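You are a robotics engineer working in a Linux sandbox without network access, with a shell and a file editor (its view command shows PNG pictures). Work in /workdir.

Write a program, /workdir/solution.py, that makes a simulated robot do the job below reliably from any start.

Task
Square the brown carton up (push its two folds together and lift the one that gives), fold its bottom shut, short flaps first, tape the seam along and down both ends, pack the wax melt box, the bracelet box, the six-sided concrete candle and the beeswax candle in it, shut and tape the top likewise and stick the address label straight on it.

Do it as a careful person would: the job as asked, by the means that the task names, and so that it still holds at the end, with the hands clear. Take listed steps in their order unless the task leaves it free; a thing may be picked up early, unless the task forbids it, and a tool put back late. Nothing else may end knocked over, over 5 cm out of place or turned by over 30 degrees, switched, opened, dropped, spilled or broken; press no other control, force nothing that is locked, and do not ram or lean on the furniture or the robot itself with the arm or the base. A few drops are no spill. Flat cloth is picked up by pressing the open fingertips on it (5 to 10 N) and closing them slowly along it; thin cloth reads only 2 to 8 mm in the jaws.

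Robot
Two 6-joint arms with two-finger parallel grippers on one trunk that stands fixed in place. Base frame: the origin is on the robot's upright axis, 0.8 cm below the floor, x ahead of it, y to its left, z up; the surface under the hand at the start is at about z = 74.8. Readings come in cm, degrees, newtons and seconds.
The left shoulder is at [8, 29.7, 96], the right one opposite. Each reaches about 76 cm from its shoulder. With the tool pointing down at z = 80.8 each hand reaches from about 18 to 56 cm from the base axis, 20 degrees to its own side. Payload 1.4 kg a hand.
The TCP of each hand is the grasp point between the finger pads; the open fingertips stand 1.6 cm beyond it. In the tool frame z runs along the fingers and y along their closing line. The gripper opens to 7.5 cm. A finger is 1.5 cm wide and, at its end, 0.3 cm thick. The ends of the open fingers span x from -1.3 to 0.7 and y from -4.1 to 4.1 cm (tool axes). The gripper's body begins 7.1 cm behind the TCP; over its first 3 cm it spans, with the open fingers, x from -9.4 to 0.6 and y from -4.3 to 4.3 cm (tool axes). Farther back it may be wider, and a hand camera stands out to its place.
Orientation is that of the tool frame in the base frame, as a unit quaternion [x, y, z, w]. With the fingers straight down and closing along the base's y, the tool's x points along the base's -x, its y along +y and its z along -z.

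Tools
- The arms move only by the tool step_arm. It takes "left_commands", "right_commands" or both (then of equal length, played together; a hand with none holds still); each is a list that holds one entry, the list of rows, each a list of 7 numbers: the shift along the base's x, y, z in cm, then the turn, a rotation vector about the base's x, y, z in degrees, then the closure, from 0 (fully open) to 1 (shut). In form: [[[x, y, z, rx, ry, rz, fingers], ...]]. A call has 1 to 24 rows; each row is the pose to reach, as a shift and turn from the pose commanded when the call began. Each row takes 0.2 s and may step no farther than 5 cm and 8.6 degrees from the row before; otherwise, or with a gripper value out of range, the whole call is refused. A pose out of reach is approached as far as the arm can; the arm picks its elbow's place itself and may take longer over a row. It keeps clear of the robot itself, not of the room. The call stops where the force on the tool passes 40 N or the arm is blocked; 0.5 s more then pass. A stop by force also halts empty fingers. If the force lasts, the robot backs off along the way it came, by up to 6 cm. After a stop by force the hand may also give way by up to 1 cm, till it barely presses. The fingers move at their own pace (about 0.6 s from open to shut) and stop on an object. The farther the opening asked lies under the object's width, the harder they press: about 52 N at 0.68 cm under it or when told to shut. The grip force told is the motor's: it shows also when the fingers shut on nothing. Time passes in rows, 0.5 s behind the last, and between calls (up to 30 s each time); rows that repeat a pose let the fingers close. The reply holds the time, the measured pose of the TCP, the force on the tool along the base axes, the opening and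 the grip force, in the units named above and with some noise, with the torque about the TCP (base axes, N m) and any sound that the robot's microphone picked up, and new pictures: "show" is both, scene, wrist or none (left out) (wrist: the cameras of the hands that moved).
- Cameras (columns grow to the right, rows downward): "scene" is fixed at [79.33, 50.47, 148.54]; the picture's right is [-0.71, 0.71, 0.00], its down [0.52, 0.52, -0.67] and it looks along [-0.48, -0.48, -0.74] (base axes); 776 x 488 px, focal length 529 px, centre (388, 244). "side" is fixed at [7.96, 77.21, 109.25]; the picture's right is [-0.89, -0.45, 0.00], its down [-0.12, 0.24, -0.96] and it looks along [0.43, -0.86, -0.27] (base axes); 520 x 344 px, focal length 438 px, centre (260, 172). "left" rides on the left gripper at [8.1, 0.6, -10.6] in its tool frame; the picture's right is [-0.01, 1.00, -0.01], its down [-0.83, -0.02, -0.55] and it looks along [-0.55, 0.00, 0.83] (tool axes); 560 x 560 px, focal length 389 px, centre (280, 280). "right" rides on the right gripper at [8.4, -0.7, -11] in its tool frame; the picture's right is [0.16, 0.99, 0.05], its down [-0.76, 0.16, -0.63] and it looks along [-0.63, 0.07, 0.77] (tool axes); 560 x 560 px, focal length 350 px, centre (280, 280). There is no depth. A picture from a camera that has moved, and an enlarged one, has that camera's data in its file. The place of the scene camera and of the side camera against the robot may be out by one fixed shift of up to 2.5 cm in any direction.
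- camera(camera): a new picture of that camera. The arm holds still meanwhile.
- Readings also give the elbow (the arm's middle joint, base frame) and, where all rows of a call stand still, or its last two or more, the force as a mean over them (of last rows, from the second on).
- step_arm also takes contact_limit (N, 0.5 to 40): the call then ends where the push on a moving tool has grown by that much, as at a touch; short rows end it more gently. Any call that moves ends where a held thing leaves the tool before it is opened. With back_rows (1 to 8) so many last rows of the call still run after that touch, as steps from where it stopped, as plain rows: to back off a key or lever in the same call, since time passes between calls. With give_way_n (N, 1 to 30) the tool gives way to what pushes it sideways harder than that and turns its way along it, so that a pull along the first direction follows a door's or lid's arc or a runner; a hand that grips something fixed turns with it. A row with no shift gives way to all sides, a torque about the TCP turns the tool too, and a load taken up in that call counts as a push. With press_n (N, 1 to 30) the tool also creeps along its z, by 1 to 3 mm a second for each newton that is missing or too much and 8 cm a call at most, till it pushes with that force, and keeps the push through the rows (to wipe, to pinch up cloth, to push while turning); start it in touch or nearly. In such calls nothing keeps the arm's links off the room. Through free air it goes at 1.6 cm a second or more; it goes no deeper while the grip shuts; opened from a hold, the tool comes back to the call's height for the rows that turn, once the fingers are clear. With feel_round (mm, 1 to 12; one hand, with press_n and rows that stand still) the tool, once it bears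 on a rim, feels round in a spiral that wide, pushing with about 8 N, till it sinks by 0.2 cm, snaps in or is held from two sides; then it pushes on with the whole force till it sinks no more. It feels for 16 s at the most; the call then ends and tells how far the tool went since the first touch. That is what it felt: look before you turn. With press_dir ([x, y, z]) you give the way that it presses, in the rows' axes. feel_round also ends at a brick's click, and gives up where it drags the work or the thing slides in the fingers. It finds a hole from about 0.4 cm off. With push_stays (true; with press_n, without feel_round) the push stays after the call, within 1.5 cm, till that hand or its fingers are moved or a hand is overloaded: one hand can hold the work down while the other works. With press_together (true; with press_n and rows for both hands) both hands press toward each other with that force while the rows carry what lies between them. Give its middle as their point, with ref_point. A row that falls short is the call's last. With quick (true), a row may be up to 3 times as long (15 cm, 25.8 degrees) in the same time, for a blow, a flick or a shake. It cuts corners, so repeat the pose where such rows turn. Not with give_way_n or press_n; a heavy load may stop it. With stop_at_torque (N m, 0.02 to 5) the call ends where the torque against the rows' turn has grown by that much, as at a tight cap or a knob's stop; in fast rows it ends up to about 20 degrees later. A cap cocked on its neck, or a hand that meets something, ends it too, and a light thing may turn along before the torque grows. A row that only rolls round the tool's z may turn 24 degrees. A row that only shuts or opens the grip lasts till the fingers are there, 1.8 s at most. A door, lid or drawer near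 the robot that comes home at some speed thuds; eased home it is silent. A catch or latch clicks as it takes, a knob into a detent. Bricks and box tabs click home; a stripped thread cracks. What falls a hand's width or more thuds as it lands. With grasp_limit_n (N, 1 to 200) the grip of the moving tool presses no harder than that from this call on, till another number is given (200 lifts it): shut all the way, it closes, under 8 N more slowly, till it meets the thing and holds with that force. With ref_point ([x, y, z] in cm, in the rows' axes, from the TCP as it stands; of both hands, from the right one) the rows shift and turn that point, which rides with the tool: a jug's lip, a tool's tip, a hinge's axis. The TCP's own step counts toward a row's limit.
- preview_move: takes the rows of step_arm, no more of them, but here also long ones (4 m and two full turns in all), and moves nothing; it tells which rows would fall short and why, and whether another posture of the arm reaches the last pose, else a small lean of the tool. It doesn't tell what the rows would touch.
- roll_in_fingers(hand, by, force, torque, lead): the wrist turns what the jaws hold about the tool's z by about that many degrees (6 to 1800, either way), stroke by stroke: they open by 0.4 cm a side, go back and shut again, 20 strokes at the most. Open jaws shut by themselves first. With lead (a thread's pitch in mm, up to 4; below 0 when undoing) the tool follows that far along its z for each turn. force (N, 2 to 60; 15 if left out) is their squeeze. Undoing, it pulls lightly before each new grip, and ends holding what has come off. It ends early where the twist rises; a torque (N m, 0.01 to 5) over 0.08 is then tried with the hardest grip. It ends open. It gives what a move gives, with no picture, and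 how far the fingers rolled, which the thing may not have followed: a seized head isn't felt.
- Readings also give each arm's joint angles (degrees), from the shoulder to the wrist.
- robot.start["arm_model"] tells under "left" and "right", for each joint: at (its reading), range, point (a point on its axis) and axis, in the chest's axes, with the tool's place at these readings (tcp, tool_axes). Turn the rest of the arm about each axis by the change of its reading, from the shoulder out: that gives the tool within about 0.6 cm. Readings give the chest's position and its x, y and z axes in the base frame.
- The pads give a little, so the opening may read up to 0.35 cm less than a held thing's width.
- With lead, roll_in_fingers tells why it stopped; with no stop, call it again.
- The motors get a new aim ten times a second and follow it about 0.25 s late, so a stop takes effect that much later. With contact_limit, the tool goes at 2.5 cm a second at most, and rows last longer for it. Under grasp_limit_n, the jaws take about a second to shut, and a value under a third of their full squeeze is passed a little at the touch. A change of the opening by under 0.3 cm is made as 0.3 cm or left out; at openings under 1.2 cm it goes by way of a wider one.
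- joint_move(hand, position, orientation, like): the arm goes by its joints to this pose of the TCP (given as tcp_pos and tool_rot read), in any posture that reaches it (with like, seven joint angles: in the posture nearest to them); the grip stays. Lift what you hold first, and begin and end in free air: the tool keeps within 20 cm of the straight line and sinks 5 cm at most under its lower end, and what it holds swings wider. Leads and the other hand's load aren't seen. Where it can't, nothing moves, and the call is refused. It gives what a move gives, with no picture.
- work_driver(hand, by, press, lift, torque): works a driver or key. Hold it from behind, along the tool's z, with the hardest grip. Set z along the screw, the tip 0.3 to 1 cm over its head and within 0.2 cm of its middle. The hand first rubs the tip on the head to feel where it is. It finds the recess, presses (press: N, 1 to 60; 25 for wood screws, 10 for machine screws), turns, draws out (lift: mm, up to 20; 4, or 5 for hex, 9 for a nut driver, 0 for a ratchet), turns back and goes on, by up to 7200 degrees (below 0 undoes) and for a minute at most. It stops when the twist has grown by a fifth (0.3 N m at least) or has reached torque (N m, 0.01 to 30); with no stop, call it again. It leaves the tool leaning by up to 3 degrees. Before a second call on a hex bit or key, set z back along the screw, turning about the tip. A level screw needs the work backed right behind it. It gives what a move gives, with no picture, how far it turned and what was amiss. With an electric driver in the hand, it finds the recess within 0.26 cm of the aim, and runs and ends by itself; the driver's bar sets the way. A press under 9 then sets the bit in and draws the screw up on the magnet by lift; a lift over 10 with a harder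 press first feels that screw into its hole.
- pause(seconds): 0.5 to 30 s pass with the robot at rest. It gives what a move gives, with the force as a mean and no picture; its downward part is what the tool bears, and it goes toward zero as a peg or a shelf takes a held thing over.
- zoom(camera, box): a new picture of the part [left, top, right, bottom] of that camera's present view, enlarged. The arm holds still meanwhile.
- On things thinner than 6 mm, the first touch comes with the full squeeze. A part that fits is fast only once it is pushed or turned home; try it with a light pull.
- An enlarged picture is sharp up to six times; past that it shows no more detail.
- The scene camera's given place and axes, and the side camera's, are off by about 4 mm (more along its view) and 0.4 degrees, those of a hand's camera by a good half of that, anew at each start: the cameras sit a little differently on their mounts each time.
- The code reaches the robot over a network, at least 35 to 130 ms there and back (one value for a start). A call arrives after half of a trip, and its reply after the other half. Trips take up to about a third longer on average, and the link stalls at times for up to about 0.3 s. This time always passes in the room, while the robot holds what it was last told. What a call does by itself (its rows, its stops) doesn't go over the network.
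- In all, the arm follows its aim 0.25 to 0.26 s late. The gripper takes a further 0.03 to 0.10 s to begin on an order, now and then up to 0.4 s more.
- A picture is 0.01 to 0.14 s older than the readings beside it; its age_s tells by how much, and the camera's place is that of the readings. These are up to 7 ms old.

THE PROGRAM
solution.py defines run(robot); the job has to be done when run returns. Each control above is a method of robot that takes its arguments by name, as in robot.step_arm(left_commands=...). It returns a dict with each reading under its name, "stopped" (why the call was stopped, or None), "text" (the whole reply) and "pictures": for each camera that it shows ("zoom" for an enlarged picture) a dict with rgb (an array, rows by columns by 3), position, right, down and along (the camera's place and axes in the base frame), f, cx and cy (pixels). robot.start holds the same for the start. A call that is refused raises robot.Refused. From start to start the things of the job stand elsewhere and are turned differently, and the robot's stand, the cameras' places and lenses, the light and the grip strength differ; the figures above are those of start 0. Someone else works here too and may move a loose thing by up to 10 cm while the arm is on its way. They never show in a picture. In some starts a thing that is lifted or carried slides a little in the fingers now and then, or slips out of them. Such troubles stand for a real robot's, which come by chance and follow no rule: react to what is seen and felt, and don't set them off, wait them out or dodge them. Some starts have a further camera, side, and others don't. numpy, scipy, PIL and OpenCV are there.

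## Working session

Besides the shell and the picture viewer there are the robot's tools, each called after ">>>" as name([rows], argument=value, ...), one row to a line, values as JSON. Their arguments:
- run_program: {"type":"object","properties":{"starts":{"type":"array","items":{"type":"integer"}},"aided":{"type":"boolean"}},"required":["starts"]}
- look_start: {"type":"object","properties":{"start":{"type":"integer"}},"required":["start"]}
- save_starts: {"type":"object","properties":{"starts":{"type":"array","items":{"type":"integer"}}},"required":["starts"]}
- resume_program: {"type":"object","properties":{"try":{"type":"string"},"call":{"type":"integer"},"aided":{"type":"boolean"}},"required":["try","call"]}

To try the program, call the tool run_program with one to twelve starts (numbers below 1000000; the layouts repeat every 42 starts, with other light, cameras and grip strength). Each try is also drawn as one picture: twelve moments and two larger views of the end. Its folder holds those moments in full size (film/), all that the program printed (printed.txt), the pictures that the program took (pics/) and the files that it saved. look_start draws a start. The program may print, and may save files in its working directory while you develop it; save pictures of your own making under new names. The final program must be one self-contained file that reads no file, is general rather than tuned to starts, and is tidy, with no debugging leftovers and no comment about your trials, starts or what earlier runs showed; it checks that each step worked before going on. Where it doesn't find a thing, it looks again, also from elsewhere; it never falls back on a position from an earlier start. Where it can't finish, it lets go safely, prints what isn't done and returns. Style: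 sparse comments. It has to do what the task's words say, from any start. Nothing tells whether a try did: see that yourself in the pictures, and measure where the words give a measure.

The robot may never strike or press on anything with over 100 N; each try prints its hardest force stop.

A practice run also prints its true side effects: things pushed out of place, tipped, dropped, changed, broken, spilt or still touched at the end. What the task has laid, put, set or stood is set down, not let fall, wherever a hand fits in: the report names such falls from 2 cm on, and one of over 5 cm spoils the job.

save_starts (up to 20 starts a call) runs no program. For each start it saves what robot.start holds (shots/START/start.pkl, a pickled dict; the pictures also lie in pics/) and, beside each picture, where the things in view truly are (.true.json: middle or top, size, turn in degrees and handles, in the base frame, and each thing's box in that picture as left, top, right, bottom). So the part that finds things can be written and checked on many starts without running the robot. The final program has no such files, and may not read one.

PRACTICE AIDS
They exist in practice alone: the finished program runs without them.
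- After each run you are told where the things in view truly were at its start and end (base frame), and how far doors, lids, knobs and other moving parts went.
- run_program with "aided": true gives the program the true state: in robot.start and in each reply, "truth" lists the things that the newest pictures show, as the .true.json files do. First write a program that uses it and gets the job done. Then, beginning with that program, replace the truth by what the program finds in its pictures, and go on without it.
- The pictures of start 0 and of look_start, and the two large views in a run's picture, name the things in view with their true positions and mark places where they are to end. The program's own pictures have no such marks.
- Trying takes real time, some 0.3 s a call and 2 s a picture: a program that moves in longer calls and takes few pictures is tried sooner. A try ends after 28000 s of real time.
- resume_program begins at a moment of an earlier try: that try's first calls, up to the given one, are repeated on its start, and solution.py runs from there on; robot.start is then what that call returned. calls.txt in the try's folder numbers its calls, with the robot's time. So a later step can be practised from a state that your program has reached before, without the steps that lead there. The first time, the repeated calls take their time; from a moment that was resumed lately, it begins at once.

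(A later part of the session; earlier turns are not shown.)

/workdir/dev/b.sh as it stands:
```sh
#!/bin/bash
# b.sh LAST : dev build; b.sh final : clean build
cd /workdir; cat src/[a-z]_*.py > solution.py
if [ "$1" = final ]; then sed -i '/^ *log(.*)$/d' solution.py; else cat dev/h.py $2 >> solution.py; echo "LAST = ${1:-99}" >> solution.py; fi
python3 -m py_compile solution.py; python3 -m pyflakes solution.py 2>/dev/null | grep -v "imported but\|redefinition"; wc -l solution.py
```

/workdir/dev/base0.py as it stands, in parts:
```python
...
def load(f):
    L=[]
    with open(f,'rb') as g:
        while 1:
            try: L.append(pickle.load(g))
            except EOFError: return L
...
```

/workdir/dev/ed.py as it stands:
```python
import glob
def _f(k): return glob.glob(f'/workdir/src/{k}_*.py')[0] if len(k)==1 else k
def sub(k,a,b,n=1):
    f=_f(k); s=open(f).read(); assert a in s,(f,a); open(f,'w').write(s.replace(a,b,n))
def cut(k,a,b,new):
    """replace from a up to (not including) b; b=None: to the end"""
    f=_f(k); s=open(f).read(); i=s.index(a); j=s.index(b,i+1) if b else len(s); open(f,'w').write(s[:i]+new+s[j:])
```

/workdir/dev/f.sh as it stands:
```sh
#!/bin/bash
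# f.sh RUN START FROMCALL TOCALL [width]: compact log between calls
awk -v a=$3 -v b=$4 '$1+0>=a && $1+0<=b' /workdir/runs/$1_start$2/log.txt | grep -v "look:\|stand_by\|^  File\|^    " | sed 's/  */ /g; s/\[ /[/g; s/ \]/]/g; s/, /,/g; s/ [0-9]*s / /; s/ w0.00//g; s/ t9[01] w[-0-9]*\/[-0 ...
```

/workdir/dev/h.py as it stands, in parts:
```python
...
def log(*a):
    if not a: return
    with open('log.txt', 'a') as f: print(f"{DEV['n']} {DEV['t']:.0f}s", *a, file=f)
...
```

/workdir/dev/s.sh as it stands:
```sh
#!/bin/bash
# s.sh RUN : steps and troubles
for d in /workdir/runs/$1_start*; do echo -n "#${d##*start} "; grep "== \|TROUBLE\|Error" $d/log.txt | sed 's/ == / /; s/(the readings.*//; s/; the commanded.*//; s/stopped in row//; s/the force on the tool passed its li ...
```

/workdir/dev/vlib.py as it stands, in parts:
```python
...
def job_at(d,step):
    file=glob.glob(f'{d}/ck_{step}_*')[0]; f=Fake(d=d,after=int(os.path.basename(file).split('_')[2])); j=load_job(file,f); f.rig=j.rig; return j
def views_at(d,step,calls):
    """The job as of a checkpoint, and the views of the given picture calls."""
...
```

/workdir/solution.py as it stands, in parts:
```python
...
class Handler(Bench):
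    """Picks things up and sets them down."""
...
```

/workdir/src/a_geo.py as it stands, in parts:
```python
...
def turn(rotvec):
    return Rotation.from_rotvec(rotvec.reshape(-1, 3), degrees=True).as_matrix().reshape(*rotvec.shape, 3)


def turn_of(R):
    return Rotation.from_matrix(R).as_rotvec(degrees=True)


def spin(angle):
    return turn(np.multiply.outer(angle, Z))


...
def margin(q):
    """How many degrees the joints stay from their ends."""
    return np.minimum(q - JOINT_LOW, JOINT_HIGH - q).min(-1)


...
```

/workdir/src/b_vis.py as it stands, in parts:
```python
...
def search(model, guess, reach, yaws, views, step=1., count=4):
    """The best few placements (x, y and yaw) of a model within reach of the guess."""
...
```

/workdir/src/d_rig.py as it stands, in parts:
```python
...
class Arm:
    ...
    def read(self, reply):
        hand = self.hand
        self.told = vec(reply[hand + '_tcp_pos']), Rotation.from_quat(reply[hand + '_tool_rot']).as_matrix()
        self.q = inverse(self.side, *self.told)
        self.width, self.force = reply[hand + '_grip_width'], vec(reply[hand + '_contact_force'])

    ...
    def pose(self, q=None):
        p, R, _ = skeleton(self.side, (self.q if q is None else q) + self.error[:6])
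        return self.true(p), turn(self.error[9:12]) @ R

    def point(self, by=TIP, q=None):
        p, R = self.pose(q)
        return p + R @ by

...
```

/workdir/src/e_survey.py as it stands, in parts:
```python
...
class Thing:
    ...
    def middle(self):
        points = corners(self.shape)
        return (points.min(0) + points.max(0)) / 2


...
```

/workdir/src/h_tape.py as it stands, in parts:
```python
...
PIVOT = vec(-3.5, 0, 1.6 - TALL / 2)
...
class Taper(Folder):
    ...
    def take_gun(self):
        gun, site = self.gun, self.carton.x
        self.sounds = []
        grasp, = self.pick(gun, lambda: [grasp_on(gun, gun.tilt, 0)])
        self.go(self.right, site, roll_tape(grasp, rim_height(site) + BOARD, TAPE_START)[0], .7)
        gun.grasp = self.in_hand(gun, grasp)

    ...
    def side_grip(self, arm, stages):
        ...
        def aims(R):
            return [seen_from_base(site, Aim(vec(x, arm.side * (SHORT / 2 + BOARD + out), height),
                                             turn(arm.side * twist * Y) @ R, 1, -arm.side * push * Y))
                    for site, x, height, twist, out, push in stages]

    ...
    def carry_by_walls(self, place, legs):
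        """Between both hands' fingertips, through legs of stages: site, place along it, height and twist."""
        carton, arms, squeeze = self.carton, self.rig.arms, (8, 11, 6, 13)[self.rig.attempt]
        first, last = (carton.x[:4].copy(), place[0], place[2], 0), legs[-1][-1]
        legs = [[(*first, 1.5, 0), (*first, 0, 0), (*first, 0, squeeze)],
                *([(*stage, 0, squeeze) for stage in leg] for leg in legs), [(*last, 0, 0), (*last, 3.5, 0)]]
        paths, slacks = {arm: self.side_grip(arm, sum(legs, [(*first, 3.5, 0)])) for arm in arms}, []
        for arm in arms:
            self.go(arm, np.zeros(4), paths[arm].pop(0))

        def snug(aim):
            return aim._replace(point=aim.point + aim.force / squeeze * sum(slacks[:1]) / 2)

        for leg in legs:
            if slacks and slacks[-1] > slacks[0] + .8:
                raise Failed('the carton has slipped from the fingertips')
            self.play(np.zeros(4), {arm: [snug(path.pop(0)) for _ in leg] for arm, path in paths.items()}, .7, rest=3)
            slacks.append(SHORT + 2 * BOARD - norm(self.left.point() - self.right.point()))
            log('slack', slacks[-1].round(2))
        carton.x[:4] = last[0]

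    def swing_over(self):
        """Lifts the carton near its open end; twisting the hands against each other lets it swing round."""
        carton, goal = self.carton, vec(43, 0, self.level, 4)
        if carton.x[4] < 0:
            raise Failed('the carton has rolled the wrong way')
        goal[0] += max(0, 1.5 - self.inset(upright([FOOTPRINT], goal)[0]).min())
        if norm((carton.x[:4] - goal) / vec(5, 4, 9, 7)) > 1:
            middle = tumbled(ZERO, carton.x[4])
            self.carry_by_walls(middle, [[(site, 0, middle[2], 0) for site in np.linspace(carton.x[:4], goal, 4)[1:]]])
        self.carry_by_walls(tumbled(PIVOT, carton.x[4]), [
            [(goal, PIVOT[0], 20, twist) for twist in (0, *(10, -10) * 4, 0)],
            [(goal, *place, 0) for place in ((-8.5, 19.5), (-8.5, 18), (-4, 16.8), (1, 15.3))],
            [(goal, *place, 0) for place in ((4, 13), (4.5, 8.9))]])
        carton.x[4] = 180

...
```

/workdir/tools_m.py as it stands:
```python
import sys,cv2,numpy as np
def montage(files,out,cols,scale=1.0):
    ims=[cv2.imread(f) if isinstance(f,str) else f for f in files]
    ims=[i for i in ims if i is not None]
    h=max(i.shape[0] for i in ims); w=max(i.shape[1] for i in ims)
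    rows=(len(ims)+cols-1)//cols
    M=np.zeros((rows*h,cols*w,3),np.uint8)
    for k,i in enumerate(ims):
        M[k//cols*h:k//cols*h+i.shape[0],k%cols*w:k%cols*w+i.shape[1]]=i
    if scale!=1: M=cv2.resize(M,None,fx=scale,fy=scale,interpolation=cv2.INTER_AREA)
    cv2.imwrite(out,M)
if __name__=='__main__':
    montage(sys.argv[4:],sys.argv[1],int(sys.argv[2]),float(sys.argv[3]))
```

```bash
cd /workdir && for a in "62 312 327" "84 257 272"; do dev/f.sh 081 $a 200 | sed -E 's/ w-\/-//; s/ B[0-9,-]+ T[0-9,-]+//' | cut -c1-190; echo; done; cat > /tmp/v6.py <<'E'
import glob,re
for d in sorted(glob.glob('/workdir/runs/08[01]_start*')):
    L=open(d+'/log.txt').read().splitlines()
    T=[re.search(r' t(\d+)',l) for l in L if 'carry_by_walls' in l and ' L[' in l and ' R[' in l]
    print(d[-11:],[int(t[1]) if t else None for t in T],[l.split()[-1] for l in L if ' slack ' in l][:5])
E
python3 /tmp/v6.py
```

```text
312 carry_by_walls:1960 L[42.3 11.3 86.6] F[-2 -1 2] m10 R[43.9 -11.3 86.6] F[0 2 -5] m7 C[43.8,7.9,86.5] y-176 
312 slack -7.03
312 side 0.24561889670608283 0.0 8.0 [-0.07 0.12 -0.99] 7.0
312 side 0.12896675962248116 -8.0 12.0 [-0.22 -0.11 -0.97] 8.0
313 carry_by_walls:1952 L[38.6 11.1 82.7] F[0 0 3] m8 C[43.8,7.9,86.5] y-176 
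314 carry_by_walls:1952 R[40.6 -11.5 82.8] F[-4 2 3] m8 C[43.8,7.9,86.5] y-176 
315 carry_by_walls:1960 L[38.8 7.5 83.1] F[-1 7 3] m10 R[39.9 -8. 83.] F[-4 -7 2] m9 C[44.0,8.0,86.5] y-175 
315 slack 0.22
317 carry_by_walls:1960 L[39. 7.4 94.] F[-2 11 3] m11 R[39.9 -7.9 93.7] F[6 -9 -4] m10 C[42.1,8.0,89.9] y-82 t94 w-/91 
317 slack 0.33
319 carry_by_walls:1960 L[43.7 7.7 89.2] F[-6 7 2] m10 R[44.5 -7.6 89.2] F[-6 -6 2] m10 C[46.8,8.2,85.1] y-57 t92 w-/91 
319 slack 0.34
320 carry_by_walls:1960 L[46.3 8. 83.8] F[-6 7 8] m11 R[47.3 -7.2 84.1] F[-4 -5 8] m10 C[49.1,8.4,84.5] y-85 
320 slack 0.45
321 carry_by_walls:1960 L[46.8 11.5 82.4] F[0 -2 -1] m7 R[48.5 -10.9 82.7] F[-6 3 4] m8 C[49.3,8.3,84.5] y-85 
321 slack -6.81
326 tube 0.31 [46.55 -1.6 73.85 2.5 180.] ERR[-3.1 -2.2 -5.] -3 C[49.3,8.3,84.5] y-85
326 tube 0.6 [49.12 0.59 73.85 4.55 90.] ERR[-0.8 -0.1 0.2] -0 C[49.3,8.3,84.5] y-85
326 !!TROUBLE the carton does not swing over

257 carry_by_walls:1952 L[38.8 11.1 83.7] F[0 1 1] m8 C[42.7,7.8,87.7] y-175 
259 carry_by_walls:1952 R[40.1 -11.6 84.] F[-2 1 3] m11 C[42.7,7.8,87.7] y-175 
260 carry_by_walls:1960 L[38.7 7.5 84.2] F[-1 8 4] m11 R[40. -8. 83.7] F[-1 -7 0] m10 C[42.9,8.0,87.8] y-175 
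260 slack 0.13
262 carry_by_walls:1960 L[38.8 7.5 95.] F[-6 9 0] m13 R[40.1 -8. 94.5] F[6 -10 -4] m10 C[41.2,8.2,91.1] y-115 t94 w-/91 
262 slack 0.17
264 carry_by_walls:1960 L[43.4 7.8 90.4] F[-6 7 2] m9 R[44.6 -7.6 90.] F[-6 -5 3] m10 C[45.8,8.5,86.5] y-104 t94 w-/91 
264 slack 0.27
265 carry_by_walls:1960 L[46.2 7.9 84.9] F[-5 7 8] m12 R[47.9 -7.3 85.7] F[-6 -3 7] m10 C[48.1,8.5,85.6] y-82 
265 slack 0.3
266 carry_by_walls:1960 L[46.7 11.6 83.4] F[0 -2 -4] m8 R[48.5 -10.9 84.2] F[-2 2 3] m10 C[48.2,8.4,85.7] y-82 
266 slack -6.87
271 tube 0.27 [43.4 4.04 74.86 11.36 180.] ERR[-6.3 3.2 -5.2] 3 C[48.2,8.4,85.7] y-82
271 tube 0.57 [49.41 0.69 74.86 8.45 90.] ERR[0.1 -0.1 0.] 0 C[48.2,8.4,85.7] y-82
271 !!TROUBLE the carton does not swing over

080_start45 [90, 90, 90, 90, 92, 92, 91, 90] ['0.2', '0.37', '-7.05', '0.12', '0.19']
080_start47 [90, 90, 90, 89, 92, 92, 90, 90] ['0.09', '0.01', '-6.83', '-0.0', '-0.06']
080_start53 [89, 90, 90, 90, 92, 91, 93, 90] ['0.17', '0.16', '-6.9', '0.03', '0.15']
080_start54 [89, 90, 90, 90, 93, 90, 91, 90] ['0.31', '0.16', '-6.95', '0.05', '0.11']
080_start57 [90, 90, 90, 90, 90, 90, 91, 90] ['0.09', '0.2', '-6.93', '0.0', '0.03']
080_start58 [] []
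080_start59 [89, 90, 90, 90, 91, 92, 93, 93, 93, 95, 95, 90, 90] ['0.18', '0.14', '-6.94', '0.19', '0.23']
080_start60 [90, 90, 90, 90, 91, 92, 91, 90] ['0.03', '0.09', '-6.93', '0.03', '0.02']
080_start61 [89, 90, 90, 90, 92, 92, 92, 92, 93, 91, 92, 92, 90] ['0.29', '0.17', '-6.96', '0.09', '0.06']
081_start45 [90, 90, 90, 90, 91, 91, 91, 90] ['0.19', '0.37', '-7.09', '0.21', '0.3']
081_start58 [90, 90, 90, 90, 91, 92, 90, 90] ['-0.14', '0.1', '-6.87', '0.24', '0.33']
081_start59 [89, 90, 90, 90, 93, 91, 91, 90] ['0.2', '0.06', '-7.02', '0.13', '0.13']
081_start62 [90, 90, 90, 90, 94, 92, 91, 91, 91, 91, 91, 91, 95, 91, 92, 90] ['0.25', '0.22', '-7.03', '0.22', '0.33']
081_start63 [90, 90, 90, 90, 91, 91, 91, 90] ['0.34', '0.29', '-7.1', '0.29', '0.42']
081_start64 [90, 90, 90, 90, 94, 92, 92, 90] ['-0.25', '-0.23', '-7.01', '-0.05', '-0.02']
081_start65 [] []
081_start84 [89, 90, 90, 90, 94, 94, 91, 91, 91, 91, 91, 91, 92, 91, 90, 90] ['0.41', '0.34', '-7.0', '0.13', '0.17']
081_start85 [90, 90, 90, 90, 90, 90, 90, 90] ['0.24', '0.24', '-7.09', '-0.01', '0.06']
```

```bash
cd /workdir && python3 - <<'E'
exec(open('/workdir/dev/ed.py').read())
sub('h','''                                             turn(arm.side * twist * Y) @ R, 1, -arm.side * push * Y))
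                    for site, x, height, twist, out, push in stages]''','''                                             R @ spin(twist - arm.side * pitch), 1, -arm.side * push * Y))
                    for site, x, height, twist, pitch, out, push in stages]''')
sub('h','place along it, height and twist."""','place along it, height, twist and pitch."""')
sub('h','(carton.x[:4].copy(), place[0], place[2], 0), legs','(carton.x[:4].copy(), place[0], place[2], 0, legs[0][0][-1]), legs')
sub('h','[[(site, 0, middle[2], 0) for','[[(site, 0, middle[2], 0, 0) for')
sub('h','(goal, PIVOT[0], 20, twist) for','(goal, PIVOT[0], 20, twist, -12) for')
sub('h','[(goal, *place, 0) for place in ((-8.5','[(goal, *place, 20 * 0, 20) for place in ((-8.5'.replace('20 * 0','0'))
sub('h','[(goal, *place, 0) for place in ((4, 13)','[(goal, *place, 0, 20) for place in ((4, 13)')
E
grep -n "carry_by_walls\|side_grip" src/*.py; cat dev/t5.py | head -60; time python3 dev/t5.py 3 7 2>&1 | grep -i "side\|fail\|error\|trace" | head -20
```

```text
src/h_tape.py:130:    def side_grip(self, arm, stages):
src/h_tape.py:147:    def carry_by_walls(self, place, legs):
src/h_tape.py:153:        paths, slacks = {arm: self.side_grip(arm, sum(legs, [(*first, 3.5, 0)])) for arm in arms}, []
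src/h_tape.py:176:            self.carry_by_walls(middle, [[(site, 0, middle[2], 0, 0) for site in np.linspace(carton.x[:4], goal, 4)[1:]]])
src/h_tape.py:177:        self.carry_by_walls(tumbled(PIVOT, carton.x[4]), [
__name__='x'
exec(open('/workdir/dev/lay.py').read())
def kin(s):
    f=Fake(start=pickle.load(open(f'/workdir/runs/057_start{s}/start.pkl','rb'))); j=load_job(f'/tmp/job_{s}.pkl',f); j.rig.robot=f; j.rig.attempt=0; f.rig=j.rig
    return j
Bench.recognise=lambda *a,**k:True
Rig.view=lambda *a:None
_take=Handler.take
Handler.take=lambda s,arm,th,w,*a:_take(s,arm,th,(-1,9),*a)
_coax=Handler.coax
def coax(s,g,site): _coax(s,g,site); g.x[:3]+=4*unit((site[:3]-g.x[:3])*[1,1,0])
Handler.coax=coax
def wt(s): s.carton.x[4]=90
Folder.watch_tube=wt; Folder.watch_angle=lambda *a:None; Rig.scene=lambda *a:None
Folder.watch=lambda s,*arms:[s.rig.look(a,s.carton.x[:3]+rim_height(s.carton.x)*Z,32,50) for a in arms]
search=lambda m,x,*a:[x]
Handler.in_hand=lambda s,i,g:g
roller_state=lambda *a:()
miss=lambda *a:''
fit=lambda m,x,*a,**k:Fit(.6,x,None)
_sb=Rig.stand_by
_log=log
def log(*a):
    if a and a[0] not in('roller','refine','packed','tops','shrink','shift'): print(*a)
def mv(s,paths,*a,**k):
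    fr=[f for f in traceback.extract_stack() if f.name not in ('mv','travel','grip','go','play')]
    m={arm.hand[0]:round(min(margin(inverse(arm.side,*o[:2])) for o in paths[arm])) for arm in paths}
    _move(s,paths,*a,**k)
    (c1,r1),(c2,r2)=(arm.balls() for arm in s.arms); gap=(cdist(c1,c2)-r2-r1[:,None]).min()
    if min(m.values())<-1 or gap<1 and fr[-1].name not in('run_tape','roll'): print('  !',fr[-1].name,fr[-1].lineno,m,'gap %.1f'%gap)
Rig.move=mv
def cbw(s,place,legs): s.carton.x[:4]=legs[-1][-1][0]
Taper.carry_by_walls=cbw
ims=[]
for s in sys.argv[1:]:
    j=kin(s); print('##',s,j.carton.x); t=time.time(); t0=DEV['t']
    S=[(j.screens(),(190,190,190)),(j.fixed,(0,0,0))]
    try:
        j.make_room()
        def sb(r,arm):
            j.carton.x[:4]=j.goal; _sb(r,arm)
        Rig.stand_by=sb
        j.drag(); Rig.stand_by=_sb; S+=[(j.screens(),(200,0,0))]; j.break_open(0); j.carton.x[4]=40; j.square()
        for st,_ in j.STEPS[3:]: getattr(j,st)()
        S+=[(j.carton.shape+j.gun.shape,(0,0,255))]; print('## gun',wrap(j.gun.x[:4]-j.gun_home))
    except Failed as e: print('FAILED',e,[f.name for f in traceback.extract_tb(e.__traceback__)])
    Rig.stand_by=_sb
    print(round(time.time()-t),round(DEV['t']-t0)); ims.append(top(S,s))
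montage(ims,'/workdir/view/a.png',3,1)
real	0m23.980s
user	0m32.380s
sys	0m0.365s
```

```bash
cd /workdir && cat > /tmp/v7.py <<'E'
exec(open('/workdir/dev/vlib.py').read())
d='/workdir/runs/081_start62'
j=job_at(d,8); j.rig.robot.L=None; j.rig.robot.start=pickle.load(open(d+'/start.pkl','rb'))
c=j.carton; c.model,c.x=tumbling_carton,np.r_[c.x[:4],0]
_p=Handler.play; last={}
def play(s,site,paths,*a,**k):
    _p(s,site,paths,*a,**k)
    for arm in paths:
        R=arm.pose()[1]; print(arm.hand,arm.point().round(1),turn_of(R@last.get(arm,R).T).round(),margin(arm.q).round()); last[arm]=R
Handler.play=play
try: j.swing_over()
except Failed as e: print(e)
j,V=views_at('/workdir/runs/081_start65',7,[])
j=job_at('/workdir/runs/081_start65',6); j.take_gun(); print(j.gun.grasp)
E
python3 /tmp/v7.py 2>&1 | tail -32
```

```text
306 side 0.0 -4.0 12.0 [ 0.03  0.22 -0.98] 10.0
306 side 0.21668901334681295 -36.0 12.0 [-0.59  0.15 -0.79] 7.0
306
306
left [45.5  3.9 87.3] [0. 0. 0.] 12.0
right [53.  -8.1 86.8] [0. 0. 0.] 7.0
306 slack 1.47
left [42.5  6.7 86.7] [  1.   1. -33.] 12.0
right [42.5 -6.4 86.9] [ -1.  -1. -29.] 7.0
306 slack 2.59
the carton has slipped from the fingertips
199
202 see tape gun 0.63 [ 61.93 -44.09  77.85 284.9    0.     0.     1.  ] ERR(old)[ 0.4  0.4 -0.1] -0
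202
204 see tape gun 0.61 [ 61.99 -43.84  77.85 285.36   0.     0.     1.  ] ERR[ 0.5  0.7 -0.1] 0
204 see tape gun 0.66 [ 61.95 -43.96  77.85 285.18   0.     0.     1.  ] ERR[ 0.5  0.5 -0.1] 0
right [ 48.1   0.7 110.5] [0. 0. 0.] 29.0
right [ 48.1   0.7 110.5] [0. 0. 0.] 29.0
204 tight route 1.9345216400336147 [2.96 0.17] 8
204
211 inhand tape gun 0.54 [-0.1 -0.1 -0.   0.1  6.1 -0.3] ERR[0.4 0.2 0.2] -37
Aim(point=array([-5.04, -1.84, -1.17]), R=array([[-0.65, -0.01,  0.76],
       [-0.01,  1.  ,  0.  ],
       [-0.76, -0.  , -0.65]]), grip=None, force=array([0., 0., 0.]), by=array([-0.3,  0. ,  1. ]))
```

```bash
cd /workdir && sed -i 's/^try: j.swing_over()/c.x[:4]=(43,0,j.level,4); j.table[0]-=9; _n=norm\ntry: j.swing_over()/; /^j,V=views_at/,$d' /tmp/v7.py && python3 /tmp/v7.py 2>&1 | tail -22; dev/b.sh; cat dev/s2.sh
```

```text
306 side 0.24561889670607062 0.0 8.0 [-0.02  0.14 -0.99] 7.0
306 side 0.10278777072290346 -8.0 12.0 [-0.17 -0.18 -0.97] 8.0
306
306
left [39.1  7.3 83. ] [0. 0. 0.] 12.0
right [39.7 -7.7 83.2] [0. 0. 0.] 10.0
306 slack 0.71
left [39.1  6.9 93.8] [0. 0. 0.] 13.0
right [39.7 -7.4 94. ] [-0. -0. -0.] 11.0
306 slack 1.41
left [43.5  7.1 89.1] [-2. 32.  5.] 12.0
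right [44.3 -7.  89.2] [ 1. 31. -7.] 11.0
306 slack 1.58
the carton has slipped from the fingertips
2424 solution.py
#!/bin/bash
/workdir/dev/s.sh $1 | sed 's/ [0-9]*:[0-9]*@[0-9]*s\( [0-9]*:[0-9]*@[0-9]*s\)*\( [0-9]*:[0-9]*@[0-9]*s\)/\2/g; s/!!TROUBLE *//g'
```

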